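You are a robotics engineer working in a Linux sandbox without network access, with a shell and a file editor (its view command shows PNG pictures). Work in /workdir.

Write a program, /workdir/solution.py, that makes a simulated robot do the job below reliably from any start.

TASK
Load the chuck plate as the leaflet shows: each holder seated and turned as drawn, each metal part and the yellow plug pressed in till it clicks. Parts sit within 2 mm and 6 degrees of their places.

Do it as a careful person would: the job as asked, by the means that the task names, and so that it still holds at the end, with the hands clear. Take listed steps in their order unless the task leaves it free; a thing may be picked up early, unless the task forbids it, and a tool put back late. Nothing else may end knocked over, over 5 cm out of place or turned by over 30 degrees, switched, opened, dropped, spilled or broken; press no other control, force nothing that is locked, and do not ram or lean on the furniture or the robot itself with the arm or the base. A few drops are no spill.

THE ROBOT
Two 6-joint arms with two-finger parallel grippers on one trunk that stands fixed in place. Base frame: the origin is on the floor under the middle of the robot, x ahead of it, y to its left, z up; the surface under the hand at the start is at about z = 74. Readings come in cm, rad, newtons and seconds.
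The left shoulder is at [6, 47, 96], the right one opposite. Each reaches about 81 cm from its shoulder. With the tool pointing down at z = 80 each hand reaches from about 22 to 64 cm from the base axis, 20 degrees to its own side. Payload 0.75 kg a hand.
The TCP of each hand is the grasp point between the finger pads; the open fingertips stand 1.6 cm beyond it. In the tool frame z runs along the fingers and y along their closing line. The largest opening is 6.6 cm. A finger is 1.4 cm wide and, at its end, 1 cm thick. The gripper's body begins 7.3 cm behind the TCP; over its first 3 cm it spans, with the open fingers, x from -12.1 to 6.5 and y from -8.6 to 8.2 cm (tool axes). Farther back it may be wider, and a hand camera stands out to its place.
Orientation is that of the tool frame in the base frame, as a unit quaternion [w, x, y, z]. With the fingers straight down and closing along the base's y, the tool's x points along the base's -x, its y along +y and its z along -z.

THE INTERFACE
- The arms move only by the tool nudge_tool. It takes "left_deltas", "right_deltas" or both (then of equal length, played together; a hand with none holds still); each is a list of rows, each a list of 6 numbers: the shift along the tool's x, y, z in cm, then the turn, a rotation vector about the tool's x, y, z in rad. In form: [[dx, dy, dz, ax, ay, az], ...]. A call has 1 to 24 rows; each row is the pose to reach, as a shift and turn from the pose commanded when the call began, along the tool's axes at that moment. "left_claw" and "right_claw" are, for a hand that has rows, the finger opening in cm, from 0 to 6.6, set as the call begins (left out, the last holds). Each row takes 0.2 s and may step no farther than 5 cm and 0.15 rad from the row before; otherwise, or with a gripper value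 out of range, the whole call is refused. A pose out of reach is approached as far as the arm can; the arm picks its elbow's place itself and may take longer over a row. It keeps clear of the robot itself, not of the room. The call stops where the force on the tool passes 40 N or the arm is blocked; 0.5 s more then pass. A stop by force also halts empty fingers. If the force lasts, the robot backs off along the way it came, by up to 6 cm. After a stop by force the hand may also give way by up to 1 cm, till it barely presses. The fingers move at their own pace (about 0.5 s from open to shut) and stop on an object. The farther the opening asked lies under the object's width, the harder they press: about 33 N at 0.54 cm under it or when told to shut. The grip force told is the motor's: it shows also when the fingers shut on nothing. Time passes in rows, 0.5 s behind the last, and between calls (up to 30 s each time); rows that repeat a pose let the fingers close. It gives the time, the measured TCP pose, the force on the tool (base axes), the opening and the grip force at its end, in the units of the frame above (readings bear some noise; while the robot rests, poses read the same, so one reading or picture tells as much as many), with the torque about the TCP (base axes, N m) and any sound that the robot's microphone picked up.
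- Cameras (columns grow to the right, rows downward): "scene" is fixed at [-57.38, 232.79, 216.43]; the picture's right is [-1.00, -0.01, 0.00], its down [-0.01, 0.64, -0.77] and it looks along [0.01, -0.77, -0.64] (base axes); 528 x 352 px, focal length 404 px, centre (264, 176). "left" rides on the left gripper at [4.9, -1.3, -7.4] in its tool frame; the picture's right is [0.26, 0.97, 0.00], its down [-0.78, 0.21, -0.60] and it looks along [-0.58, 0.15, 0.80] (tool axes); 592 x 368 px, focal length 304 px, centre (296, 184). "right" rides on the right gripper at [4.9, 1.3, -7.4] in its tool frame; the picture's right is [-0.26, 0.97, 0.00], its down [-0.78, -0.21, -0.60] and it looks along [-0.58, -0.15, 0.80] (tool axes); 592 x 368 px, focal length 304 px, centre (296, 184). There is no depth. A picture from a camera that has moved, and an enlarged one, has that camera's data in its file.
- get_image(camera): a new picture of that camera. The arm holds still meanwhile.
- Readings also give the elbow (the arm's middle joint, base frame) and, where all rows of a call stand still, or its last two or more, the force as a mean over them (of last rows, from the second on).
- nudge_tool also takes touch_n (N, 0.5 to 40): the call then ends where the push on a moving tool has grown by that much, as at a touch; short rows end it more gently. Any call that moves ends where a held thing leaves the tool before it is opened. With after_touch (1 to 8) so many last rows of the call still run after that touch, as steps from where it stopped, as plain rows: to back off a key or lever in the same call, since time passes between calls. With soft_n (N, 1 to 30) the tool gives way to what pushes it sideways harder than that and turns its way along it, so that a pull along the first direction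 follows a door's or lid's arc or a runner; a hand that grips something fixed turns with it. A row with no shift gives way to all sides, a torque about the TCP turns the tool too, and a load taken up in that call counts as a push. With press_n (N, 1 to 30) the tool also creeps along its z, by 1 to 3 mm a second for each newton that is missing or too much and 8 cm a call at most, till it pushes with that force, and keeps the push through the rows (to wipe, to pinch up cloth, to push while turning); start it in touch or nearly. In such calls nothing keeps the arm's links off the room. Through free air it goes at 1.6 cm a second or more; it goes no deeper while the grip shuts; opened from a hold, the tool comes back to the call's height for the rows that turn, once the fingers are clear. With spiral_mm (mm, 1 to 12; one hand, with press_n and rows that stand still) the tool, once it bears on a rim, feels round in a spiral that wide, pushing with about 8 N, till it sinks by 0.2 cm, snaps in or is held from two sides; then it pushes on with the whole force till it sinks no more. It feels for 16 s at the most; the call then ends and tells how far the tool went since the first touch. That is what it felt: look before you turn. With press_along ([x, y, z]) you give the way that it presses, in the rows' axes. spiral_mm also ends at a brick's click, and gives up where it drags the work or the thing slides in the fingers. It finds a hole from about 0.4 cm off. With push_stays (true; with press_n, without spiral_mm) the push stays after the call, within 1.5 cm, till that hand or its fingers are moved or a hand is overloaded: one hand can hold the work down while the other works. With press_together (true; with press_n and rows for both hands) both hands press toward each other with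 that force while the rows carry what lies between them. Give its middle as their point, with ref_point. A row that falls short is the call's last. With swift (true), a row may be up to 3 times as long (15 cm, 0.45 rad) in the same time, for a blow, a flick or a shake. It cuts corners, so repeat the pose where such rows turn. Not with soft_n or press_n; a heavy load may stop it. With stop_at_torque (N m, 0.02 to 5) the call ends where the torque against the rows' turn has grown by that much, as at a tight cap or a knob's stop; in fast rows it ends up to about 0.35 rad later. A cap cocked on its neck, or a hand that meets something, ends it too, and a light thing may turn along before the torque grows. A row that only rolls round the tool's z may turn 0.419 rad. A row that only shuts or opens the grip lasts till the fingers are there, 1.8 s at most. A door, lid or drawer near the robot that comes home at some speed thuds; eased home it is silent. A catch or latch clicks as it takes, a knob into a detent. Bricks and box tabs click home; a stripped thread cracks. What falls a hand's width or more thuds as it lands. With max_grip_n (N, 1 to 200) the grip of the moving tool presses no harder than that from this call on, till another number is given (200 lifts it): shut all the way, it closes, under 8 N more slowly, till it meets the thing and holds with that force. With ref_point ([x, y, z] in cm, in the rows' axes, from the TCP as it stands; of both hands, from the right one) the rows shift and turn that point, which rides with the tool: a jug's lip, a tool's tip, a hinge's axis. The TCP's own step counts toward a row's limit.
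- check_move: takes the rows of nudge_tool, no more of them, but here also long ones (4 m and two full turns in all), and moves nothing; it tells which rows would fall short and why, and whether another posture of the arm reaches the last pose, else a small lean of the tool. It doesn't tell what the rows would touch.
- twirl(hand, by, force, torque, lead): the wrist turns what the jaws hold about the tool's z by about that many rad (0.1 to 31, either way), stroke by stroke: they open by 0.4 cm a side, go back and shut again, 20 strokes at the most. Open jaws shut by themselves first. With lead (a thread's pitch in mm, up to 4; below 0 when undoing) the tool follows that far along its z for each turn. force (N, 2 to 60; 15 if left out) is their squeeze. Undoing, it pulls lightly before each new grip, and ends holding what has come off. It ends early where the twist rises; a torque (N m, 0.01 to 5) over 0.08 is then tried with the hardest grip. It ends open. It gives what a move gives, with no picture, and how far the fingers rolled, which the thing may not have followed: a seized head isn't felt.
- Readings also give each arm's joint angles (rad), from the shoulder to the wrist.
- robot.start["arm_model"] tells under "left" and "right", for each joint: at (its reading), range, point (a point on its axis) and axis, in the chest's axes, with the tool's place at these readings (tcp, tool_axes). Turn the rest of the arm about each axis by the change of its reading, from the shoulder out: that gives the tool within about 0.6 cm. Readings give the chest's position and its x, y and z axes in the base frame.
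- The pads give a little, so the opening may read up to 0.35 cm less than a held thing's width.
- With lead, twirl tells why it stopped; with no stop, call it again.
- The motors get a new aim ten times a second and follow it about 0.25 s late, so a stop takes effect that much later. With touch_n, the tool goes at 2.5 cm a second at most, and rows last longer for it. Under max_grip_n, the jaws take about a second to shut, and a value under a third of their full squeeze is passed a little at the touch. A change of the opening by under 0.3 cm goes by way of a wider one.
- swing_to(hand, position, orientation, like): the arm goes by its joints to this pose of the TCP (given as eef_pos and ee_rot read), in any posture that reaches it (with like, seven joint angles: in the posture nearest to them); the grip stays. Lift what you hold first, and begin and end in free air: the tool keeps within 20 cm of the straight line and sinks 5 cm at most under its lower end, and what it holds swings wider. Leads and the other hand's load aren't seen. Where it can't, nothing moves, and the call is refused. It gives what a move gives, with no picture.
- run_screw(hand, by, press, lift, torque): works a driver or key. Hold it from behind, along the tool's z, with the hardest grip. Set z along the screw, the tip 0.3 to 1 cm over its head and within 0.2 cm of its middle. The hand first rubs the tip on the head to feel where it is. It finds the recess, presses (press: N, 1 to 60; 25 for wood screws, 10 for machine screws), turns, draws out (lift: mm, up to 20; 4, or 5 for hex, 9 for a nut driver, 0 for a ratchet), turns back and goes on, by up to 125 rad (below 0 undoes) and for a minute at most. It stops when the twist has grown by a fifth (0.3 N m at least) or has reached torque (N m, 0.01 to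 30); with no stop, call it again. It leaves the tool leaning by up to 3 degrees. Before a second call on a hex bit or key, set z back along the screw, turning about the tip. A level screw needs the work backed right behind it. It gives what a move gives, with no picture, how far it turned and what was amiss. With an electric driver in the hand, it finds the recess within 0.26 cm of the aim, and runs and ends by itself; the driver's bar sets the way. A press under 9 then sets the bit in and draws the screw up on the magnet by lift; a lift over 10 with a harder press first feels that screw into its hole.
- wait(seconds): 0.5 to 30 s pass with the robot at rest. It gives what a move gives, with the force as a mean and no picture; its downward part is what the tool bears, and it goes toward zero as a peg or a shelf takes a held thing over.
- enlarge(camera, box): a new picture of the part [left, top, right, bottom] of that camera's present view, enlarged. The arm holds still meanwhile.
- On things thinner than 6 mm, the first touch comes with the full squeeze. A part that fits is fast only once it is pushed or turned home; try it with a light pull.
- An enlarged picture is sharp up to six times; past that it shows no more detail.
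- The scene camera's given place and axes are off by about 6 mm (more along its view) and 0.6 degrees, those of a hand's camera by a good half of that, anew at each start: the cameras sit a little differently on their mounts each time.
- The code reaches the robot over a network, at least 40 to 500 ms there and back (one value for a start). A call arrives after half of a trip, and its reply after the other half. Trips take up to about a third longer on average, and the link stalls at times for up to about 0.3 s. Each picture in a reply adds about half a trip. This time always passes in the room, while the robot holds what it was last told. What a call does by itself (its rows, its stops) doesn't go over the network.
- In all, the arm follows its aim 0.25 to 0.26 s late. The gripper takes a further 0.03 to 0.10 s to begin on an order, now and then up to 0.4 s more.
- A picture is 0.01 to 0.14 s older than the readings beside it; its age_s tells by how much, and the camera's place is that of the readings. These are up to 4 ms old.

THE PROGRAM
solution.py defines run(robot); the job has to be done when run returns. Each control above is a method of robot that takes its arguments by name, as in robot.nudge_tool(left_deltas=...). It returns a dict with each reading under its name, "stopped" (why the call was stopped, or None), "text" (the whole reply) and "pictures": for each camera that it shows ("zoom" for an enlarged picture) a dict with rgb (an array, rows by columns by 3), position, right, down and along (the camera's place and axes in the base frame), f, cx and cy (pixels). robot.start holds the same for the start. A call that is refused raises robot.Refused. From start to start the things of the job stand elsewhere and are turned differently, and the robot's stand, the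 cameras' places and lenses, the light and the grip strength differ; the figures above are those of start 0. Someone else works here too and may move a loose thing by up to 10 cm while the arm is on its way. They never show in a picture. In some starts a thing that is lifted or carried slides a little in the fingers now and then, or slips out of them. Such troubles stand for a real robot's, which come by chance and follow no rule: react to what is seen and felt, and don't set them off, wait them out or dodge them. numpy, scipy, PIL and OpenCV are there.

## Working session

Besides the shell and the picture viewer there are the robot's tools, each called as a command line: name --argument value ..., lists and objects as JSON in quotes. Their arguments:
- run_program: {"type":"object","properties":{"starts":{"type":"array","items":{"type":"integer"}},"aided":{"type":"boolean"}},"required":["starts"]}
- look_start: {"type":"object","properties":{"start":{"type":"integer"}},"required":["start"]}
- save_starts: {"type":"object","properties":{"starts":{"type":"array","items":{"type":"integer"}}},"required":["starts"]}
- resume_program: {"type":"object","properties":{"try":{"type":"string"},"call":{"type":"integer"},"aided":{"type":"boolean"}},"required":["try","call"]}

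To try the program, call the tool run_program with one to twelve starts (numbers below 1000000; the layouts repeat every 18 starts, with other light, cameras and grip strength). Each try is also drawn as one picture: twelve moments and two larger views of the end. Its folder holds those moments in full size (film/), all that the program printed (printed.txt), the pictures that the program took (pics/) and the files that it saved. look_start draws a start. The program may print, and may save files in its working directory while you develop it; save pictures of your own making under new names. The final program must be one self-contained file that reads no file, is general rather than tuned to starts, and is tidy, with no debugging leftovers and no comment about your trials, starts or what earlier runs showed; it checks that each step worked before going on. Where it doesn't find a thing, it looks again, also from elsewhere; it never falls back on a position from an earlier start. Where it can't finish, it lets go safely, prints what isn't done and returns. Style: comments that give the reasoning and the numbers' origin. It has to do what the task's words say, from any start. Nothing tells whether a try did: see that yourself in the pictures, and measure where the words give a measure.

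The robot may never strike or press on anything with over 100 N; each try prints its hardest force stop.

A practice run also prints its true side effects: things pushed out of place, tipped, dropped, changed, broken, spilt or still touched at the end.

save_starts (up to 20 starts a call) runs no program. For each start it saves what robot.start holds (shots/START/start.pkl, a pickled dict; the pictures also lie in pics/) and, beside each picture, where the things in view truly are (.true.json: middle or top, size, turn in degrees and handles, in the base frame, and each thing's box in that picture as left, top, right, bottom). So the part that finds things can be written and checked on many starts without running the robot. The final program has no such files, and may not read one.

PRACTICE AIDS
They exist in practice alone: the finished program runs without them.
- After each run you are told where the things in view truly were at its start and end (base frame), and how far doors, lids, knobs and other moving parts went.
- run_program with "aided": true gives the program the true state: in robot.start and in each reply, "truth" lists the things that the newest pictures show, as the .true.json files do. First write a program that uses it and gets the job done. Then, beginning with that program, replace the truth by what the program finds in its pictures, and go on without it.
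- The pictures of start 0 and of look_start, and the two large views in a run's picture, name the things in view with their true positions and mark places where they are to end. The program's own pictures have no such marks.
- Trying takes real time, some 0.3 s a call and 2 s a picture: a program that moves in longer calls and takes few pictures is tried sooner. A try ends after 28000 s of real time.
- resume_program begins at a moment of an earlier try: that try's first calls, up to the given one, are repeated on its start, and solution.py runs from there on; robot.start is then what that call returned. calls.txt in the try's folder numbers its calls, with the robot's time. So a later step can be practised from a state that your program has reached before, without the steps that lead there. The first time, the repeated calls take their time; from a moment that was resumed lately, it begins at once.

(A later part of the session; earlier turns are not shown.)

```bash
cd /workdir; cat src/a_geom.py src/b_shapes.py
```

```text
"""Loads the chuck plate as its leaflet shows.

The leaflet's steps: a holder into each of chucks 1, 2 and 4, that in chuck 2 across the others;
the slit block, the comb and the punch into these holders; the yellow plug into chuck 3.

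The arms' readings are degrees off, while the parts have about a millimetre of play.  So the board
with the plate serves as the yardstick: in each picture of a hand's camera its edges tell where
the camera truly is, and a model of the arm's errors carries that over to the next moves.  The
loose things are found by their edges too, on the table as well as in the fingers.

The work goes in rounds: plan one thing's way from how all things now lie, look, grip, look, carry,
line up by sight, lower by feel, press till it clicks, let go, look.  A step that fails ends its
round, and the next one begins from what is then seen.  If the rounds lead no further, all is
looked at afresh.
"""
import collections
import contextlib
import functools
import itertools

import cv2
import numpy as np
from scipy.sparse.csgraph import dijkstra
from scipy.spatial import ConvexHull
from scipy.spatial.distance import cdist
from scipy.spatial.transform import Rotation

# ----------------------------------------------------------------------------------------------
# Poses.  A pose is a 4 x 4 matrix, or a stack of them; lengths are in cm and angles in rad.
# ----------------------------------------------------------------------------------------------

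EX, EY, EZ = np.eye(3)
DEG = np.pi / 180


def norm(v):
    return np.linalg.norm(v, axis=-1)


def unit(v):
    return v / np.maximum(norm(v), 1e-9)[..., None]


def turn(vector):
    vector = np.array(vector, float)
    return Rotation.from_rotvec(vector.reshape(-1, 3)).as_matrix().reshape(vector.shape + (3,))


def about(axis, angle):
    """Rodrigues' formula, for one axis and any number of angles."""
    cross, angle = np.cross(np.eye(3), axis), np.asarray(angle)[..., None, None]
    return np.eye(3) + np.sin(angle) * cross + (1 - np.cos(angle)) * (cross @ cross)


def turn_of(matrix):
    return Rotation.from_matrix(matrix.reshape(-1, 3, 3)).as_rotvec().reshape(matrix.shape[:-1])


def pose(place=(0, 0, 0), axes=np.eye(3)):
    T = np.zeros(np.broadcast_shapes(np.shape(place)[:-1], axes.shape[:-2]) + (4, 4))
    T[..., :3, :3], T[..., :3, 3], T[..., 3, 3] = axes, place, 1
    return T


def inverse(T):
    return np.linalg.inv(T)


def carry(T, points):
    """Points of a frame as they lie in the outer one: one set for each pose of a stack."""
    return points @ np.swapaxes(T[..., :3, :3], -1, -2) + (
        T[..., None, :3, 3] if np.ndim(points) > 1 else T[..., :3, 3])


def stepped(T, step):
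    """T shifted by step[:3] and turned about its own origin by step[3:], in the outer axes."""
    return pose(T[..., :3, 3] + step[..., :3], turn(step[..., 3:]) @ T[..., :3, :3])


def step_between(A, B):
    """The step for which stepped(A, step) is B."""
    return np.concatenate([B[..., :3, 3] - A[..., :3, 3],
                           turn_of(B[..., :3, :3] @ np.swapaxes(A[..., :3, :3], -1, -2))], -1)


def raised(T, height):
    return pose(np.multiply.outer(height, EZ)) @ T


def drawn_back(T, length):
    """A tool's pose, drawn back along its fingers."""
    return T @ pose(np.multiply.outer(length, -EZ))


def doubt(shift, degrees, axes=np.eye(3)):
    """The covariance of a step, from its standard deviations along and about the given axes."""
    scale = np.kron(np.eye(2), axes) * np.r_[np.broadcast_to(shift, 3),
                                             np.broadcast_to(degrees, 3) * DEG]
    return scale @ scale.T


def grid(*spans):
    return np.array(list(itertools.product(*spans)), float)


def yaws(span=360, step=15):
    return about(EZ, np.arange(0, span, step) * DEG)


# ----------------------------------------------------------------------------------------------
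# Shapes.  The kit's sizes were measured in enlarged pictures, with the plate (37 x 11.6 cm) as
# the scale.  Where the things stand is found anew in every run.
# ----------------------------------------------------------------------------------------------

def box(x, y, z):
    """Corners of a box.  Each side is a pair (from, to), or a half width."""
    return grid(*[(-side, side) if np.isscalar(side) else side for side in (x, y, z)])


def ring(radius, z, count=24):
    angle = np.arange(count) * 2 * np.pi / count
    return np.c_[radius * np.cos(angle), radius * np.sin(angle), np.full(count, float(z))]


def octagon(x, y, cut, heights):
    """Corners of an upright block with half widths x and y whose corners are cut off."""
    return np.vstack([box(x, y - cut, heights), box(x - cut, y, heights)])


def half_turned(points):
    return [points, points * [-1, -1, 1]]


def quarter_turned(points):
    return [points @ about(EZ, k * np.pi / 2) for k in range(4)]


def creases(corners):
    """The edges of a convex solid: their ends, and the normals of the faces that meet there."""
    hull = ConvexHull(corners)
    for k, neighbours in enumerate(hull.neighbors):
        for m in neighbours[neighbours > k]:
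            one, other = hull.equations[[k, m], :3]
            if one @ other < 0.9999:
                yield *corners[np.intersect1d(hull.simplices[k], hull.simplices[m])], one, other


def skin(corner_sets, spacing):
    """Points on convex solids, for tests of clearance: their corners, and so many more that no
    spot of their faces is farther than `spacing` from one.
    """
    spots = []
    for corners in corner_sets:
        for triangle in corners[ConvexHull(corners).simplices]:
            n = int(norm(triangle - np.roll(triangle, 1, 0)).max() / spacing * 2) + 1
            shares = [(i, j, n - i - j) for i in range(n + 1) for j in range(n + 1 - i)]
            spots.append(np.array(shares) @ triangle / n)
    spots, points = np.vstack(spots), [*np.unique(np.vstack(corner_sets), axis=0)]
    away = cdist(spots, points).min(1)
    while away.max() > spacing:
        points.append(spots[away.argmax()])
        away = np.minimum(away, norm(spots - points[-1]))
    return np.array(points)


def inside(columns, low, high):
    """The numbers of the points that lie in a box.  For speed, the points come as columns."""
    some = np.nonzero((columns[2] > float(low[2])) & (columns[2] < float(high[2])))[0]
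    for k in (0, 1):
        values = columns[k, some]
        some = some[(values > float(low[k])) & (values < float(high[k]))]
    return some


class Solids:
    """Convex solids, each held as the planes that bound it."""

    def __init__(self, corner_sets):
        self.corners = [np.asarray(c, float) for c in corner_sets]
        self.planes = [np.unique(ConvexHull(c).equations.round(5), axis=0).astype(np.float32)
                       for c in self.corners]
        self.low = np.array([c.min(0) for c in self.corners])
        self.high = np.array([c.max(0) for c in self.corners])
        self.bounds = box(*zip(self.low.min(0), self.high.max(0)))

    def entry(self, eye, points, swell=-0.03):
        """At what share of the way from the eye to each point a solid is met; 1 if none is.

        The solids are shrunk a little unless told otherwise, so that none hides its own edges.
        """
        rays = (points - eye).astype(np.float32)
        middles, radii = (self.low + self.high) / 2 - eye, norm(self.high - self.low) / 2 + swell
        near = (middles ** 2).sum(1) - np.maximum(unit(rays) @ middles.T, 0) ** 2 < radii ** 2
        share = np.ones(len(points), np.float32)
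        for k in np.nonzero(near.any(0))[0]:
            some, planes = np.nonzero(near[:, k])[0], self.planes[k]
            slope = planes[:, :3] @ rays[some].T + 1e-9
            cut = (swell - planes[:, :3] @ eye - planes[:, 3])[:, None] / slope
            enter = np.where(slope < 0, cut, 0).max(0, initial=0)
            leave = np.where(slope > 0, cut, 1).min(0, initial=1)
            share[some] = np.minimum(share[some], np.where(enter < leave, enter, 1))
        return share

    def gaps(self, columns, within):
        """Each point's distance from the solids (a lower bound; below 0 inside), up to `within`."""
        gaps = np.full(columns.shape[1], within, np.float32)
        for planes, low, high in zip(self.planes, self.low, self.high):
            some = inside(columns, low - within, high + within)
            heights = planes[:, :3] @ columns[:, some] + planes[:, 3:]
            gaps[some] = np.minimum(gaps[some], heights.max(0))
        return gaps


class Shape:
    """The edges that a thing shows in a picture, and the solids that hide what lies behind it.

    Each edge point keeps its direction and the normals of the two faces that meet there.  An
    edge between two facets of a round body shows only as the body's outline.
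    """

    def __init__(self, spacing):
        self.spacing = spacing
        self.rows, self.pieces, self.sketches = [], [], {}

    def edge(self, a, b, one, other, piece=-1):
        length = norm(b - a)
        count = max(1, round(min(length / self.spacing, 12 + length / 0.8)))
        for share in (np.arange(count) + 0.5) / count:
            self.rows.append(np.r_[a + share * (b - a), (b - a) / length, one, other,
                                   length / count, piece])

    def mark(self, loop, normal):
        """An outline drawn on a face, such as a screw's head or the rim of a hole."""
        for a, b in zip(loop, np.roll(loop, 1, axis=0)):
            self.edge(a, b, normal, normal)

    def disc(self, middle, normal, radius, count):
        across = unit(np.cross(normal, [0.3, 0.5, 0.7]))
        axes = np.c_[across, np.cross(normal, across), normal]
        # The polygon's sides are sampled in their middles, which are to lie on the circle.
        self.mark(ring(radius / np.cos(np.pi / count), 0, count) @ axes.T + middle, normal)

    def solid(self, corners):
        for a, b, one, other in creases(corners):
            self.edge(a, b, one, other, len(self.pieces))
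        self.pieces.append(corners)

    def lathe(self, *profile):
        """A convex round piece about the z axis, from pairs of radius and height."""
        self.solid(np.vstack([ring(radius, z) for radius, z in profile]))

    def finish(self):
        self.solids, rows = Solids(self.pieces), np.array(self.rows)
        for k, planes in enumerate(self.solids.planes):
            # No edge shows inside another piece, nor where two pieces join in one flat face.
            heights = rows[:, :3] @ planes[:, :3].T + planes[:, 3]
            flush = np.maximum(rows[:, 6:9] @ planes[:, :3].T, rows[:, 9:12] @ planes[:, :3].T)
            seam = ((heights > -0.01) & (flush > 0.999)).any(1) & (heights.max(1) < 0.01)
            rows = rows[~(seam | (heights.max(1) < -0.01)) | np.isin(rows[:, 13], (k, -1))]
        self.points, self.tangents, self.one, self.other = np.split(rows[:, :12], 4, axis=1)
        self.lengths = rows[:, 12]
        self.outline_only = ((self.one * self.other).sum(1) > 0.9) & (rows[:, 13] >= 0)
        self.corners = np.vstack(self.pieces)[ConvexHull(np.vstack(self.pieces)).vertices]
        return self

    def showing(self, eye):
        """The numbers of the edge points that the thing itself does not hide from the eye."""
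        rays = eye - self.points
        one, other = (rays * self.one).sum(1) > 0, (rays * self.other).sum(1) > 0
        some = np.nonzero(np.where(self.outline_only, one != other, one | other))[0]
        return some[self.solids.entry(eye, self.points[some]) >= 1]

    def sketch(self, eyes, count):
        """For each eye, a count of evenly spread edge points that show, and the length each
        stands for.  Searches ask often, so they are kept, in steps of about ten degrees.
        """
        keys = [(count, *way) for way in np.round(unit(eyes) * 6).tolist()]
        for key in set(keys) - self.sketches.keys():
            way = unit(np.array(key[1:]) + 0.01)
            some = self.showing(way * norm(eyes[0]))
            lengths = np.cumsum(self.lengths[some] * norm(np.cross(self.tangents[some], way)))
            picked = np.searchsorted(lengths, (np.arange(count) + 0.5) / count * lengths[-1])
            self.sketches[key] = some[picked], lengths[-1] / count
        return map(np.array, zip(*map(self.sketches.get, keys)))


# All poses are kept in the board's frame: its origin lies on the board under the plate's middle,
# x points away from the orange strip, y from chuck 4 to chuck 1, and z up.
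BOARD_X, BOARD_Y, TABLE_Z = (-8.7, 21.3), (-32.0, 28.0), -1.0
PITCH = 9.0                                 # of the chucks, and of the rack's holes
CHUCKS = {number: np.array([0.8, (2.5 - number) * PITCH, 5.2]) for number in (1, 2, 3, 4)}
RACK_HOLES = [np.array([15.8, y, 4.8]) for y in (4.5, 13.5, 22.5)]
STAND_HOLE = np.array([0.3, -27.0, 2.2])
BORES = np.array([*CHUCKS.values(), *RACK_HOLES, STAND_HOLE])


def board_shape():
    """Rounded edges are drawn along the middle of the rounding, up to 0.5 mm inside the faces."""
    shape = Shape(0.35)
    shape.solid(box(BOARD_X, BOARD_Y, (TABLE_Z, 0)))
    shape.solid(octagon(5.78, 18.48, 0.55, (0, 1.56)))                          # plate
    shape.mark(box((-5.42, -3.21), 17.5, (1.6, 1.6))[[0, 2, 6, 4]], EZ)         # orange strip
    prism = np.vstack([box((1.87, 2.79), 0.244, (0, 0.28)), box((1.87, 2.79), 0.1, (0, 0.556))])
    for top in CHUCKS.values():
        shape.solid(octagon(3.47, 3.47, 0.46, (-3.64, -0.01)) + top)
        shape.disc(top, EZ, 1.09, 20)
        shape.disc(top - 0.02 * EZ, EZ, 0.99, 20)
        for corners, screw in zip(quarter_turned(prism), quarter_turned(np.array([2.9, 1.35, 0]))):
            shape.solid(corners + top)
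            shape.disc(screw + top, EZ, 0.23, 8)
    shape.solid(box((12.83, 18.77), (0.53, 26.47), (0, 4.75)))                  # rack
    shape.solid(box((-2.17, 2.77), (-29.47, -24.53), (0, 2.15)))                # the plug's stand
    for hole in RACK_HOLES + [STAND_HOLE]:
        shape.disc(hole - 0.04 * EZ, EZ, 1.05, 16)
    return shape.finish()


def leaflet_shape():
    """An A3 board that leans back; the origin lies under the middle of its lower edge."""
    shape = Shape(1.0)
    shape.solid(np.vstack([box((0, 0.4), 21, (0, 0)), box((13.4, 13.8), 21, (26.5, 26.5))]))
    return shape.finish()


# The loose things have their origin in the middle of their outer box and z up as they are fitted.
# Their x is the way across the holder's slot, y the way along it.

def holder_shape():
    shape = Shape(0.22)
    shape.solid(box(2.48, 2.48, (0.12, 2.6)))
    for jaw, cheek in zip(half_turned(box((1.33, 2.48), 2.48, (2.6, 4.98))),
                          half_turned(box(2.0, (2.48, 2.8), (1.24, 3.76)))):
        shape.solid(jaw)
        shape.solid(cheek)
    for side in (-1, 1):
        shape.edge(*box((2.48 * side,) * 2, 2.48, (2.6, 2.6))[[0, 2]], side * EX, side * EX)
        for other in (-1, 1):
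            for radius in (0.375, 0.19):                                        # brass rings
                shape.disc(np.array([2.53 * side, 1.3 * other, 3.95]), side * EX, radius, 10)
            shape.disc(np.array([1.2 * other, 2.83 * side, 1.93]), side * EY, 0.28, 8)
    for feet in (box((1.72, 2.48), (1.72, 2.48), (-0.56, 0.12)),
                 box((1.86, 2.48), (0.31, 0.95), (-0.42, 0.12)),
                 box((1.86, 2.48), (-0.95, -0.31), (-0.42, 0.12))):
        for foot in quarter_turned(feet):
            shape.solid(foot)
    shape.lathe((0.79, 0.12), (0.79, -1.86))                                    # spigot
    shape.lathe((0.51, -1.86), (0.51, -2.65))
    shape.lathe((0.85, -2.65), (0.85, -3.2), (0.41, -4.08))
    shape.lathe((0.41, -4.08), (0.6, -4.65), (0.46, -5.0))
    return shape.finish()


PART_X, PART_Y = 1.275, 2.45                # half sizes, the same for all three parts
SLIT_PITCH = 0.885                          # of the rows of slits in the block's upper half


def slit_block_shape():
    shape = Shape(0.22)
    shape.solid(box(PART_X, PART_Y, 5.1))
    return shape.finish()


def comb_shape():
    shape = Shape(0.22)
    shape.solid(box(PART_X, PART_Y, (-3.3, 1.3)))
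    for y in np.linspace(-1, 1, 4) * (PART_Y - 0.35):
        shape.solid(box(PART_X, (y - 0.35, y + 0.35), (1.3, 3.3)))
    return shape.finish()


def punch_shape():
    shape = Shape(0.22)
    shape.solid(box(PART_X, PART_Y, (-3.8, 0.98)))
    shape.solid(box(PART_X, 0.8, (0.98, 1.85)))
    shape.solid(np.vstack([box(PART_X, 0.8, (1.85, 1.85)), box(PART_X, 1.6, (3.8, 3.8))]))
    return shape.finish()


def plug_shape():
    shape = Shape(0.22)
    shape.lathe((1.11, 0), (1.11, 1.9), (1.01, 2.0))
    shape.lathe((1.51, -0.32), (1.51, 0))
    shape.lathe((0.89, -2.0), (0.89, -0.32))
    return shape.finish()


def yellow(colour):
    red, green, blue = colour
    return 0.95 * green < red < 1.6 * green and blue < 0.68 * green


def grey(colour):
    return np.ptp(colour) < 10 + 0.3 * max(colour)


def black(colour):
    return grey(colour) and max(colour) < 70


PAD = 0.9                   # the middle of the finger pads lies this far beyond the TCP
RIM = 0.6                   # and keeps this far from the edges of what it grips


def faces(axis, width, *spans):
    """A pair of opposite faces, and the box in which the middle between the pads may lie."""
    corners = box(*spans)
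    return axis, width, corners.min(0), corners.max(0)


def part_faces(low, high):
    spans = PART_X - RIM, PART_Y - RIM, (low + RIM, high - RIM)
    return [faces(EX, 2 * PART_X, 0, *spans[1:]), faces(EY, 2 * PART_Y, spans[0], 0, spans[2])]


class Kind:
    """A kind of loose thing, and the regular grasps on it: poses of the tool in the thing's frame.

    The pads meet on the thing's axis at `height`: near the centre of its mass, yet so high that
    the fingertips stay clear of whatever it is fitted into.  They close across the upright ones of
    its `faces`, and the fingers may lean about their closing line.  The weight, in N, is what the
    arm's sag under the thing amounts to.
    """

    def __init__(self, name, count, shape, coloured, weight, centre, height, faces):
        self.name, self.count, self.shape, self.coloured = name, count, shape, coloured
        self.weight, self.centre, self.faces = weight, centre * EZ, faces
        self.skin, self.foot = skin(shape.pieces, 0.8), -shape.corners[:, 2].min()
        sides = [(np.arctan2(axis[1], axis[0]) + half * np.pi, width)
                 for axis, width, low, high in faces for half in (0.5, 1.5)
                 if axis[2] == 0 and low[2] <= height <= high[2]]
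        (spins, widths), leans = np.transpose(sides), np.arange(-160, 161, 10) * DEG
        axes = about(EZ, spins)[:, None] @ about(EY, np.pi + leans)
        self.grasps = drawn_back(pose(height * EZ, axes.reshape(-1, 3, 3)), PAD)
        self.widths = np.repeat(widths, len(leans))


HOLDER = Kind('holder', 3, holder_shape(), grey, 3.3, 2.0, 2.2, [
    faces(EX, 4.96, 0, 1.8, (0.7, 4.3)), faces(EY, 5.6, 1.4, 0, (1.8, 3.2)),
    *[faces(EZ, 5.45, (x, x), 2.0, (2.25, 2.25)) for x in (-1.95, 1.95)],       # jaw and feet
    *[faces(axis, 1.58, 0, 0, (-2.9, -1.2)) for axis in ring(1, 0, 8)[:4]]])    # spigot
SLIT_BLOCK = Kind('slit block', 1, slit_block_shape(), grey, 3.4, 0, 0.8, part_faces(-5.1, 5.1))
COMB = Kind('brass comb', 1, comb_shape(), yellow, 6.1, -0.35, 0.6, part_faces(-3.3, 2.6))
PUNCH = Kind('dovetail punch', 1, punch_shape(), black, 5.8, -0.4, 0.1, part_faces(-3.8, 0.98))
PLUG = Kind('plug', 1, plug_shape(), yellow, 0.2, 0, 1.5, [
    faces(axis, 2.22, 0, 0, (1.0, 1.6)) for axis in ring(1, 0, 12)[:6]])
KINDS = PLUG, COMB, PUNCH, HOLDER, SLIT_BLOCK       # those easiest to tell come first
SEATS = {HOLDER: 0.6, PLUG: 0.32}                   # their origins' heights over a bore's rim
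SLOT_FLOOR, SLOT_RIM = 2.6, 4.98                    # in a holder's frame


def in_holder(kind, holder_pose):
    return holder_pose @ pose((SLOT_FLOOR + kind.foot) * EZ)


class Body:
    """A shape at a pose."""

    def __init__(self, shape, at, kind=None):
        self.shape, self.pose, self.kind = shape, at, kind
```

```bash
cd /workdir; cat src/e_search.py src/g_plan.py
```

```text
# ----------------------------------------------------------------------------------------------
# Searching for things in shots whose cameras are tied to the board.
# ----------------------------------------------------------------------------------------------

TABLE = Solids([box(200, 200, (TABLE_Z - 30, TABLE_Z))])
HALF_TURN = pose(axes=about(EZ, np.pi))     # every loose thing looks and fits the same after this

# The ways to rest on a flat face: upright, upside down, and on either side.
RESTING = np.vstack([yaws(180), yaws(180) @ about(EX, np.pi),
                     yaws() @ about(EY, np.pi / 2), yaws() @ about(EX, np.pi / 2)])
# All other ways, as when a thing leans on another.
LEANING = np.vstack([yaws(360, 20) @ about(EY, tilt * DEG) @ spin for tilt in (20, 40, 60, 80, 105)
                     for spin in yaws(180, 22.5)])


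def difference(A, B):
    """The distance and the angle between two poses of a loose thing."""
    steps = step_between(A, np.array([B, B @ HALF_TURN]))
    return norm(steps[0, :3]), norm(steps[:, 3:]).min()


def gaps(points, obstacles, within=3.0):
    """The least distance of each set of points from the obstacles, which are solids with poses."""
    columns = np.ascontiguousarray(points.reshape(-1, 3).T, np.float32)
    least = np.full(columns.shape[1], within, np.float32)
    for solids, T in obstacles:
        bounds, back = carry(T, solids.bounds), inverse(T).astype(np.float32)
        some = inside(columns, bounds.min(0) - within, bounds.max(0) + within)
        if len(some):
            local = back[:3, :3] @ columns[:, some] + back[:3, 3:]
            least[some] = np.minimum(least[some], solids.gaps(local, within))
    return least.reshape(points.shape[:-1]).min(-1)


class Search:
    """Looks among those edges in the shots that the known bodies do not account for."""

    def __init__(self, shots, known):
        self.shots, self.known, self.screens, self.maps = shots, known, screens_of(known), {}

    def know(self, body):
        self.known = self.known + [body]
        self.screens = screens_of(self.known)
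        for key in self.maps:
            self.erase([body], *key)

    def edge_map(self, shot, tolerance):
        if (shot, tolerance) not in self.maps:
            self.maps[shot, tolerance] = shot.edge_map(tolerance)
            self.erase(self.known, shot, tolerance)
        return self.maps[shot, tolerance]

    def erase(self, bodies, shot, tolerance):
        """Makes the bodies' own edges count for nothing in one of the maps."""
        whole, layers = shot.pictures[0], self.maps[shot, tolerance]
        taken = np.zeros(layers.shape, np.uint8)
        for body in bodies:
            T, some = inverse(shot.pose) @ body.pose, shot.edges(body, self.screens)
            seen = carry(T, body.shape.points[some])
            tangents = body.shape.tangents[some] @ T[:3, :3].T
            layer = direction_of(across_edges(seen, tangents))
            for share, beside in itertools.product((-1 / 3, 0, 1 / 3), (-1, 0, 1)):
                pixels = whole.project(seen + share * body.shape.lengths[some, None] * tangents)
                column, row = np.clip(pixels.round().astype(int), 0, whole.size - 1).T
                taken[(layer + beside) % DIRECTIONS, row, column] = 1
        reach = cv2.getStructuringElement(cv2.MORPH_ELLIPSE, (2 * tolerance + 3,) * 2)
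        taken = np.array([cv2.dilate(layer, reach) for layer in taken], bool)
        layers[taken] = np.minimum(layers[taken], 0)

    def ground(self, places):
        """The points on the table, or on what is known to stand on it, below the places."""
        places = places * [1, 1, 0] + TABLE_Z * EZ
        above = places.mean(0) + 2000 * EZ
        return places + np.outer(1 - first_met(above, places, self.screens, 0), 2000 * EZ)

    def sweep(self, shape, turns, places, count, tile=8.0):
        """Tries the shape in each turn on each place; yields the best poses, spot by spot."""
        rises = -(shape.corners @ turns[:, 2].T).min(0)
        merits = np.zeros((len(turns), len(places)), np.float32)
        tiles = np.floor(places[:, :2] / tile) @ [1000, 1]
        for shot in self.shots:
            covered = (shot.covers(places + 2 * EZ, self.screens)
                       | shot.covers(places + 8 * EZ, self.screens, -20))
            for number in np.unique(tiles[covered]):
                some = covered & (tiles == number)
                middle = places[some].mean(0)
                eyes = (shot.pose[:3, 3] - middle - 3 * EZ) @ turns
                picked, lengths = shape.sketch(eyes, 40)
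                points = carry(pose(middle + np.outer(rises, EZ), turns), shape.points[picked])
                merits[:, some] += lengths[:, None] * shot.evidence(
                    self.edge_map(shot, 5), points, shape.tangents[picked] @ turns.swapaxes(1, 2),
                    places[some] - middle).sum(1)
        for _ in range(count):
            near = np.nonzero(norm((places - places[merits.max(0).argmax()])[:, :2]) < 2.5)[0]
            rivals = []
            for k in np.argsort(-merits[:, near].max(1))[:40]:
                guess = pose(places[near[merits[k, near].argmax()]] + rises[k] * EZ, turns[k])
                if len(rivals) < 4 and all(difference(guess, T)[1] > 35 * DEG for T in rivals):
                    rivals.append(guess)
            merits[:, near] = -np.inf
            yield rivals

    def merit(self, shape, near):
        """A function that rates poses close to `near`."""
        views = []
        for shot in self.shots:
            [some], [length] = shape.sketch(carry(inverse(near), shot.pose[None, :3, 3]), 60)
            some = some[shot.covers(carry(near, shape.points[some]), self.screens)]
            if len(some) > 6:
                views.append((shot, shape.points[some], shape.tangents[some], length))
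        # The mean over all edges in sight, but a few cm of them cannot make it high.
        total = 20 + sum(length * len(points) for _, points, _, length in views)
        return lambda poses, tolerance: sum((length / total * shot.evidence(
            self.edge_map(shot, tolerance), carry(poses, points),
            tangents @ poses[:, :3, :3].swapaxes(1, 2), np.zeros((1, 3))).sum((1, 2))
            for shot, points, tangents, length in views), np.zeros(len(poses)))

    def refine(self, shape, guess, spread):
        """A body at the best pose near the guess, with its merit."""
        body = Body(shape, home_in(self.merit(shape, guess), guess, spread, 360))
        fit(self.shots, [body], {body: spread / 3}, self.screens, (3, 2, 2, 1.5))
        body.merit = self.merit(shape, body.pose)(body.pose[None], 2)[0]
        return body

    def colour(self, shape, at):
        """The median colour of a shape's faces over all shots."""
        colours, inner = [np.zeros((1, 3))], carry(at, 0.75 * shape.points[::4])
        for shot in self.shots:
            whole, seen = shot.pictures[0], inner[shot.covers(inner, self.screens)]
            column, row = whole.project(carry(inverse(shot.pose), seen)).round().astype(int).T
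            colours.append(whole.rgb[row, column])
        return np.median(np.vstack(colours), axis=0)

    def gap(self, kind, at):
        """How far a thing floats over its footing.  The board's solids lack their bores."""
        points = carry(at, kind.skin)
        points = points[norm((points[:, None] - BORES)[..., :2]).min(1) > 1.2]
        return gaps(points, self.screens + [(TABLE, pose())])

    def best_of(self, kind, guesses):
        """The thing that the guesses lead to, if its edges, colour and footing all agree."""
        shape, flat, loose = kind.shape, doubt([0.5, 0.5, 0.1], [1, 1, 8]), doubt(0.4, 7)
        bodies = [self.refine(shape, guess, flat if np.abs(guess[2, :3]).max() > 0.999 else loose)
                  for guess in guesses
                  if self.gap(kind, guess) > -2 and kind.coloured(self.colour(shape, guess))]
        if not bodies or max(body.merit for body in bodies) < 0.12:
            return None
        # A holder looks much the same a quarter turn on, and a part upside down.
        twin = about(EZ, np.pi / 2) if kind is HOLDER else about(EX, np.pi)
        for axes, spread in ((np.eye(3), loose), (twin, loose / 9), (np.eye(3), loose)):
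            best = max(bodies, key=lambda body: body.merit)
            bodies.append(self.refine(shape, best.pose @ pose(axes=axes), spread))
        best = max(bodies, key=lambda body: body.merit)
        best.kind = kind
        # True matches have a merit of 0.24 or more and about 0.75 of their edges found.
        if (best.merit > 0.2 and best.found > max(0.62 * best.seen, 30)
                and abs(self.gap(kind, best.pose)) < 0.6
                and kind.coloured(self.colour(shape, best.pose))):
            return best

    def busy_spots(self, places, count):
        """The places above which most edges are left unexplained."""
        points, total, views = places + 4 * EZ, 0, 1
        for shot in self.shots:
            whole = shot.pictures[0]
            busy = cv2.blur((self.edge_map(shot, 2) > 0.35 * MAP_UNIT).mean(0), (25, 25)).clip(0)
            pixels = whole.project(carry(inverse(shot.pose), points)).round().astype(int)
            column, row = np.clip(pixels, 0, whole.size - 1).T
            covered = shot.covers(points, self.screens)
            total, views = total + covered * np.sqrt(busy[row, column]), views + covered
        merits = total / views * (gaps(points[:, None], self.screens) > 2)
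        for _ in range(count):
            spot = places[merits.argmax()]
            merits[norm((places - spot)[:, :2]) < 5] = -1
            yield spot

    def sockets(self, kind):
        """Yields the likeliest pose in a bore or a holder, where a sweep would pass it over."""
        if kind in SEATS:
            groups = [pose(bore + SEATS[kind] * EZ, yaws(180)) for bore in BORES]
        else:
            groups = [in_holder(kind, body.pose[None])
                      for body in self.known if body.kind is HOLDER]
        rated = [(merit, T) for poses in groups
                 for merit, T in zip(self.merit(kind.shape, poses[0])(poses, 3), poses)]
        yield [T for merit, T in sorted(rated, key=lambda pair: -pair[0])[:1] if merit > 0.15]

    def things(self, wanted, places):
        """Finds what it can of the wanted things, a list of kinds: at rest, then leaning."""
        wanted, found = list(wanted), []

        def gather(guess):
            for kind in sorted(set(wanted), key=KINDS.index):
                for guesses in guess(kind):
                    body = self.best_of(kind, guesses)
                    if body:
                        self.know(body)
                        found.append(body)
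                        wanted.remove(kind)
                    if kind not in wanted:
                        break

        gather(lambda kind: self.sweep(kind.shape, RESTING, self.ground(places), 10))
        for _ in range(len(wanted)):
            gather(self.sockets)
        steps, turns = np.arange(-3, 3.1), np.vstack([RESTING, LEANING])
        for x, y, _ in self.busy_spots(places, 6) if wanted else ():
            near = grid(x + steps, y + steps, [TABLE_Z, 0, 1.5, 3, 4.9])
            gather(lambda kind: self.sweep(kind.shape, turns, near, 1))
        return found

    def leaflet(self, shape):
        """The leaflet's stand behind the board, or None."""
        places = grid(np.arange(22, 50.0), np.arange(-30, 31.0), [TABLE_Z])
        guesses = self.sweep(shape, about(EZ, np.arange(-40, 41, 2) * DEG), places, 3)
        best = max((self.refine(shape, rivals[0], doubt([0.7, 0.7, 0.05], [0.3, 0.3, 1.5]))
                    for rivals in guesses), key=lambda body: body.merit)
        return best if best.found > max(0.5 * best.seen, 50) else None


def slit_faces(at):
    """Points on the slit block's two broad faces: (face, half, across, along)."""
    points = grid([1, -1], [1, -1], np.arange(-1.8, 1.9, 0.12), np.arange(0.3, 4.8, 0.1))
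    points = np.c_[points[:, 0] * (PART_X + 0.05), points[:, 2], points[:, 1] * points[:, 3]]
    return carry(at, points).reshape(2, 2, 31, -1, 3)


def slit_marks(shot, at, screens):
    """How strongly the upper and the lower half of the block show stripes at the slits' pitch."""
    face = slit_faces(at)[int(carry(inverse(at), shot.pose[:3, 3])[0] < 0)]
    if not shot.covers(face.reshape(-1, 3), screens).all():
        return np.zeros(2)
    seen = carry(inverse(shot.pose), face.reshape(62, -1, 3))
    largest = [each for each in shot.pictures if each.holds(each.project(seen)).all()][-1]
    pixels = largest.project(seen).astype(np.float32)
    values = cv2.remap(largest.tone(), pixels, None, cv2.INTER_LINEAR)
    # Differences along the block take out its shading, and the window its ends.
    slopes = np.diff(values.reshape(2, 31, -1, 3).mean((1, 3)))
    wave = np.exp(2j * np.pi * 0.1 / SLIT_PITCH * np.arange(slopes.shape[1]))
    return np.abs(slopes @ (wave * np.hanning(len(wave)))) ** 2


# ----------------------------------------------------------------------------------------------
# Planning.  One grasp has to suit both the place where a thing is taken and that where it is put.
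# If none does, because the thing lies on its side or on the other arm's half of the table, it is
# set down on the way and gripped anew.  What lies too far off for a sound grasp is first dragged
# nearer, or else moved a short way with a makeshift one.
# ----------------------------------------------------------------------------------------------

BACK_OFF, LIFT = 6.0, 6.0   # the open hand comes and goes along its fingers, a load straight up
LEG = 4.0                   # the cost of one leg; a lean of 40 degrees costs 1
BARRED = 12.0               # the cost of a grasp that has no room at all
REGULAR, MAKESHIFT, DRAG, HELD = range(4)           # a grasp's uses; HELD is that of a load in hand
LOOSE_SOLIDS = [kind.shape.solids for kind in KINDS]

Leg = collections.namedtuple('Leg', 'arm grasp width use site last')


def opening_for(width):
    return np.minimum(OPEN, width + 2.2)


def within(points, x, y):
    """Whether each set of points lies wholly between the limits."""
    return ((points[..., :2] > [x[0], y[0]]) & (points[..., :2] < [x[1], y[1]])).all((-1, -2))


def unlikeness(A, B, radius):
    """How far poses are apart, with a turn counted by its arc at the radius."""
    return norm(step_between(A, B) * np.repeat([1, radius], 3))


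def clear_of_board(points):
    """The points raised to the plate's top, so that the board under them is no obstacle."""
    return np.maximum(points, [-np.inf, -np.inf, 1.55])


def drag_sites(thing, standing):
    """Poses to which a thing can be dragged in a straight line, if it rests on a flat face."""
    floor = carry(thing.pose, thing.shape.corners)[:, 2].min()
    on_board = floor > TABLE_Z / 2
    on_spigot = thing.kind is HOLDER and thing.pose[2, 2] > 0.5
    if floor > 0.5 or np.abs(thing.pose[2, :3]).max() < 0.99 or on_spigot:
< truncated lines 284-309 >
...d.shape.corners @ turns[:, 2].T).min(0)
    sites = pose(spots[:, None] + np.outer(rises, EZ), turns).reshape(-1, 4, 4)
    points = carry(sites, kind.skin[::3])
    sites = sites[within(points, BOARD_X, BOARD_Y)
                  & (gaps(clear_of_board(points), obstacles, 1.5) >= 1.5)]
    if kind is not HOLDER:
        return sites, np.full(len(sites), 0.5)
    holes = np.vstack([pose(hole + 0.56 * EZ, spins) for hole in RACK_HOLES]
                      + [pose(top + SEATS[HOLDER] * EZ, yaws(360, 90)) for top in CHUCKS.values()])
    holes = holes[gaps(carry(holes, kind.skin), obstacles[1:]) > 1.0]
    return np.vstack([sites, holes]), np.r_[np.full(len(sites), 0.5), np.zeros(len(holes))]


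def stations(tools, whence=None):
    """Poses that the hand passes on its way to and from each of the tool's poses: empty along its
    fingers, and with its load from above, or dragging it from `whence`.
    """
    empty = drawn_back(tools[:, None], BACK_OFF * np.array([0, 0.5, 0.25, 1]))
    if whence is None:
        return np.hstack([empty, raised(tools[:, None], LIFT * np.array([0.5, 1]))])
    steps = np.arange(1, 6)[:, None] / 6 * step_between(tools, whence)[:, None]
    return np.hstack([empty, stepped(tools[:, None], steps)])


def strain(arm, tools, weights, lifting=True):
    """The cost of a tool's poses for their lean, and for the arm's limits of reach and strength."""
    postures = arm.posture_for(tools)
    spare, costs = arm.leeway(postures), np.full(len(tools), np.inf)
    some = spare > 0
    postures, lean = postures[some], np.arccos(np.clip(-tools[some, 2, 2], -1, 1))
    weights, lifting = (np.broadcast_to(each, len(tools))[some] for each in (weights, lifting))
    burdens = burden(postures, weights)
    heavy = np.clip(1 + (burdens - arm.strength) / 0.04, 0, 1)
    # What is too heavy for the shoulder has to be raised by the elbow, which needs bend to
    # spare, and be folded in by the wrist, which has to relieve the shoulder enough.
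    folded = postures * [1, 1, 1, 0, 0, 1] + [0, 0, -0.15, 0.8, JOINTS_HIGH[4], 0]
    # A lift of 6 cm takes 0.2 rad of bend, so from 0.8 rad it ends at the least bend allowed.
    lift = (0.5 * heavy + 5 * heavy ** 3 * np.exp((0.8 - postures[:, 2]) / 0.08)
            + 60 * (burden(folded, weights) - arm.strength + 0.01).clip(0))
    # The more burden and the straighter the elbow, the more force the joints' friction feigns.
    # The robot begins to stop for it where this ratio is about 1.1.
    feigned = np.exp((burdens / np.sqrt(postures[:, 2]) - 1.08) / 0.08)
    costs[some] = ((lean / (40 * DEG)) ** 2 + 2 * np.exp(-spare[some] / 0.12) + feigned
                   + 0.5 * heavy + 10 * (burdens - arm.strength).clip(0) + lifting * lift)
    return costs


class Plan:
    """The cheapest way to bring a thing to one of the goals: its `cost`, and its `legs`.

    A table holds the cost of each grasp of each arm at each site: the start, the goals, the
    stopovers.  It begins with reach and lean alone; the slow test for clearance is added to the
    most promising entries until the best way passes through none but tested ones.
    """

    def __init__(self, cell, thing, goals, banned=(), direct=False):
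        self.arms, self.thing, self.kind = cell.arms, thing, thing.kind
        self.goals, self.banned = goals, banned
        self.obstacles = [cell.obstacles(arm, [thing], with_other_arm=False) for arm in cell.arms]
        self.sites, self.ends, self.drags = np.array([thing.pose, *goals]), 1 + len(goals), 0
        self.risks, self.known = np.zeros(self.ends), {}
        others = cell.standing([thing, cell.board])
        self.corners = np.vstack([carry(body.pose, body.shape.corners)
                                  for body in others or [cell.board]])
        for height in (0, 3, 6):            # a goal is barred while another thing is in or over it
            points = carry(raised(goals, height), self.kind.skin)
            self.risks[1:][gaps(points, screens_of(others)) < -0.25] = np.inf
        self.grasps, self.widths = self.kind.grasps, self.kind.widths
        self.uses = np.full(len(self.grasps), REGULAR)
        self.drawbacks = 0.3 * (self.widths > 5.5)              # the open hand is barely wider
        self.carrier = cell.carrier(thing)
        if self.carrier:
            self.add_grasps(HELD, self.carrier.gripped, inverse(self.carrier.in_hand)[None], [0])
        self.solve()
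        if self.cost > 2.5 * LEG and not direct:                # a way of two legs may be cheaper
            if not self.carrier and self.easiest_start() > 0.75 * LEG:
                sites = drag_sites(thing, cell.standing([thing]))
                self.add_sites(sites, np.full(len(sites), 0.5))
                self.drags, uses = len(sites), [MAKESHIFT] + [DRAG] * (len(sites) > 0)
                for use, number, face in itertools.product(uses, (0, 1), self.kind.faces):
                    self.add_grasps(use, face[1], *self.makeshifts(use, number, *face))
            self.add_sites(*stopovers(thing, cell.standing([thing])))
            self.solve()

    def add_sites(self, sites, risks):
        self.sites, self.risks = np.vstack([self.sites, sites]), np.r_[self.risks, risks]

    def add_grasps(self, use, width, grasps, drawbacks):
        self.grasps = np.vstack([self.grasps, grasps])
        self.drawbacks = np.r_[self.drawbacks, drawbacks]
        self.uses = np.r_[self.uses, [use] * len(grasps)]
        self.widths = np.r_[self.widths, [width] * len(grasps)]

    def crowding(self, number, tools, widths, at_goal=False):
        """The cost of an arm's grasps for what is near the hand; `tools` lists their stations."""
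        arm, obstacles = self.arms[number], self.obstacles[number]
        postures = arm.posture_for(tools)
        usable = (arm.leeway(postures).min(1) > -0.05) & (np.ptp(postures, axis=1).max(1) < 0.9)
        for other, T in self.banned:
            if other is arm:
                usable &= unlikeness(tools[:, 0], T, 3) > 1.5
        costs = np.full(len(tools), np.inf)
        loose = [obstacle for obstacle in obstacles if obstacle[0] in LOOSE_SOLIDS]
        for width in np.unique(widths[usable]):
            some = usable & (widths == width)
            fingers, rest = arm.skin(postures[some], opening_for(width))
            # A corner may reach in between the points of the palm's skin.
            pokes = gaps(carry(inverse(tools[some]), self.corners), [(PALM_SOLIDS, pose())])
            # The fingers may come within millimetres of what is fixed, or what they fit a part to.
            costs[some] = BARRED * (np.exp(-np.minimum(gaps(rest, obstacles), pokes).min(1) / 0.55)
                                    + np.exp(-gaps(fingers, [] if at_goal else loose).min(1) / 0.28)
                                    + np.exp(-gaps(fingers, obstacles).min(1) / 0.11))
        return costs

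    def easiest_start(self):
        columns = np.argsort(self.costs[0])[:40]
        self.test(0 * columns, columns)
        return self.costs[0, columns].min()

    def makeshifts(self, use, number, axis, width, low, high):
        """Grasps for a thing that is hard to get at: anywhere on a pair of faces, and up to 28
        degrees askew.  They are sampled ever more narrowly round the best samples so far.
        """
        arm, thing, weight = self.arms[number], self.thing, self.kind.weight * (use != DRAG)
        hand = np.vstack([PALM_SKIN] + [carry(T, FINGER_SKIN)
                                        for T in finger_frames(opening_for(width))])
        upward = thing.pose[2, :3] - axis * (axis @ thing.pose[2, :3])
        # The pads' place on the faces, the skew, the lean about the closing line, and the side.
        samples, tried = RANDOM.uniform(-1, 1, (6000, 7)), []
        for spread in np.outer([0.12, 0.08, 0.04, 0.02, 0], [3, 3, 3, 3, 3, 1, 0]):
            places = low + (high - low) * (samples[:, :3] + 1) / 2
            skews = 28 * DEG * samples[:, 3:5] / norm(samples[:, 3:5]).clip(1)[:, None]
            axes = (turn(np.cross(EY, axis) * np.pi / 2) @ about(EZ, np.pi * (samples[:, 6] > 0))
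                    @ about(EY, 1.1 * np.pi * samples[:, 5]) @ turn(skews @ [EX, EZ]))
            grasps = drawn_back(pose(places, axes), PAD)
            # A load swivels if its weight hangs beside the pads' line, as it does at 15 N cm.  And
            # it may slide down by half a cm, which pads near its upper edge cannot afford.
            twists = weight * norm(np.cross(places - thing.kind.centre, axis))
            depths = np.min((np.abs(np.where(upward > 0, high, low) - places) + RIM)
                            / (np.abs(upward) + 1e-4), 1)
            drawbacks = (1 + (norm(skews) / (15 * DEG)) ** 2 + (twists / 5) ** 2
                         + (use != DRAG) * (0.5 + 4 * np.exp((RIM - depths) / 0.5)))
            tools = thing.pose @ grasps
            costs = strain(arm, tools, weight) + drawbacks + 1000 * (tools[:, 2, 2] > 0)
            some = np.argsort(costs)[:min(250, (costs < 1000).sum())]
            # Askew, the open hand may graze the thing itself.
            room = gaps(carry(grasps[some], hand), [(thing.shape.solids, pose())])
            grazing = BARRED * np.exp(-room / 0.12)
            costs = costs[some] + grazing + self.crowding(
                number, stations(tools[some])[:, :2], np.full(len(some), width))
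            tried.append((costs, grasps[some], drawbacks[some] + grazing))
            if not len(some):
                break
            best = samples[some[np.argsort(costs)[:20]]]
            samples = np.clip(RANDOM.choice(best, 300) + RANDOM.normal(0, spread, (300, 7)), -1, 1)
        # Which one suits the other end of a leg is not known yet, so unlike ones are picked.
        (costs, grasps, drawbacks), picked = map(np.concatenate, zip(*tried)), []
        while len(picked) < 8 and costs.min(initial=np.inf) < 3 * BARRED:
            picked.append(costs.argmin())
            costs[unlikeness(grasps, grasps[picked[-1]], 5) < 1] = np.inf
        return grasps[picked], drawbacks[picked]

    def test(self, sites, columns):
        """Adds their crowding to entries of the table.  Like poses of the tool are tested once."""
        fresh = ~self.tested[sites, columns] & np.isfinite(self.costs[sites, columns])
        self.tested[sites, columns] = True
        numbers, grasps = np.divmod(columns, len(self.grasps))
        cases = np.c_[numbers, (sites > 0) & (sites < self.ends), self.uses[grasps] == DRAG]
        for number, at_goal, dragging in np.unique(cases[fresh], axis=0):
            some = fresh & (cases == (number, at_goal, dragging)).all(1)
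            chosen, widths = self.grasps[grasps[some]], self.widths[grasps[some]]
            whence = self.sites[0] @ chosen if dragging else None
            tools = stations(self.sites[sites[some]] @ chosen, whence)
            keys = [(number, dragging, width, *T.round(2).flat)
                    for T, width in zip(tools[:, 0], widths)]
            new = list({key: k for k, key in enumerate(keys) if key not in self.known}.values())
            if new:
                costs = self.crowding(number, tools[new], widths[new], at_goal)
                costs[costs >= BARRED] = np.inf
                self.known.update(zip([keys[k] for k in new], costs))
            self.costs[sites[some], columns[some]] += [self.known[key] for key in keys]

    def tabulate(self):
        """A row for each site; the columns are the grasps of one arm, then those of the other."""
        tools, count = self.sites[:, None] @ self.grasps, len(self.grasps)
        # Ruling out at once what would put the palm through the table saves most of the work.
        floor = (self.kind.shape.corners @ self.sites[:, 2, :3].T).min(0) + self.sites[:, 2, 3]
        lowest = (tools[..., 2, :] @ np.c_[np.vstack(PALM), np.ones(8 * len(PALM))].T).min(-1)
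        usable = (tools[..., 2, 2] < 0) & (lowest > np.minimum(floor, 0)[:, None] - 0.2)
        usable[1:self.ends, np.isin(self.uses, (MAKESHIFT, DRAG))] = False
        usable[self.ends + self.drags:, self.uses == DRAG] = False
        costs = np.full((2, *usable.shape), np.inf, np.float32)
        rows, columns = np.nonzero(usable)
        weights = self.kind.weight * (self.uses[columns] != DRAG)
        for arm, table in zip(self.arms, costs):
            table[usable] = strain(arm, tools[usable], weights, (rows == 0) | (rows >= self.ends))
        # The poorer a grasp, the less far the thing should be moved and turned with it.
        moves = (0.06 * norm((self.sites - self.sites[0])[:, :3, 3])
                 + 1 - self.sites[:, 2, :3] @ self.sites[0, 2, :3])
        costs += self.risks[:, None] + self.drawbacks + np.outer(moves, self.uses != REGULAR)
        self.costs, self.tested = np.hstack(costs), np.zeros((len(self.sites), 2 * count), bool)
        if self.carrier:
            self.costs[0], self.tested[0] = np.inf, True
            self.costs[0, (1 + self.arms.index(self.carrier)) * count - 1] = 0

    def solve(self):
        self.tabulate()
        self.cost, self.legs, rows = np.inf, [], np.arange(len(self.sites))
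        for batch in range(40, 2000, 20):
            # The least costs from the start to each site and grasp, and from each to a goal.
            to_site = np.where(rows == 0, 0, np.inf).astype(np.float32)
            from_site = np.where((rows > 0) & (rows < self.ends), 0, np.inf).astype(np.float32)
            for _ in range(4):
                to_grasp = (to_site[:, None] + self.costs).min(0) + LEG
                from_grasp = (from_site[:, None] + self.costs).min(0) + LEG
                to_site = np.minimum(to_site, (to_grasp + self.costs).min(1))
                from_site = np.minimum(from_site, (from_grasp + self.costs).min(1))
            if np.isinf(from_site[0]):
                return
            site, legs, entries = 0, [], []
            while from_site[site] > 0:
                column = (from_grasp + self.costs[site]).argmin()
                entries.append((site, column))
                site = (from_site + self.costs[:, column]).argmin()
                entries.append((site, column))
                number, k = divmod(column, len(self.grasps))
                legs.append(Leg(self.arms[number], self.grasps[k], self.widths[k], self.uses[k],
                                self.sites[site], site < self.ends))
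            if all(self.tested[entry] for entry in entries):
                self.cost, self.legs = from_site[0], legs
                return
            through = self.costs + np.minimum(to_site[:, None] + from_grasp,
                                              from_site[:, None] + to_grasp)
            through[self.tested] = np.inf
            through[:self.ends] -= LEG              # a flaw at an end rules out most ways at once
            through[tuple(zip(*entries))] -= 100
            self.test(*np.divmod(np.argsort(through, None)[:batch], through.shape[1]))
```

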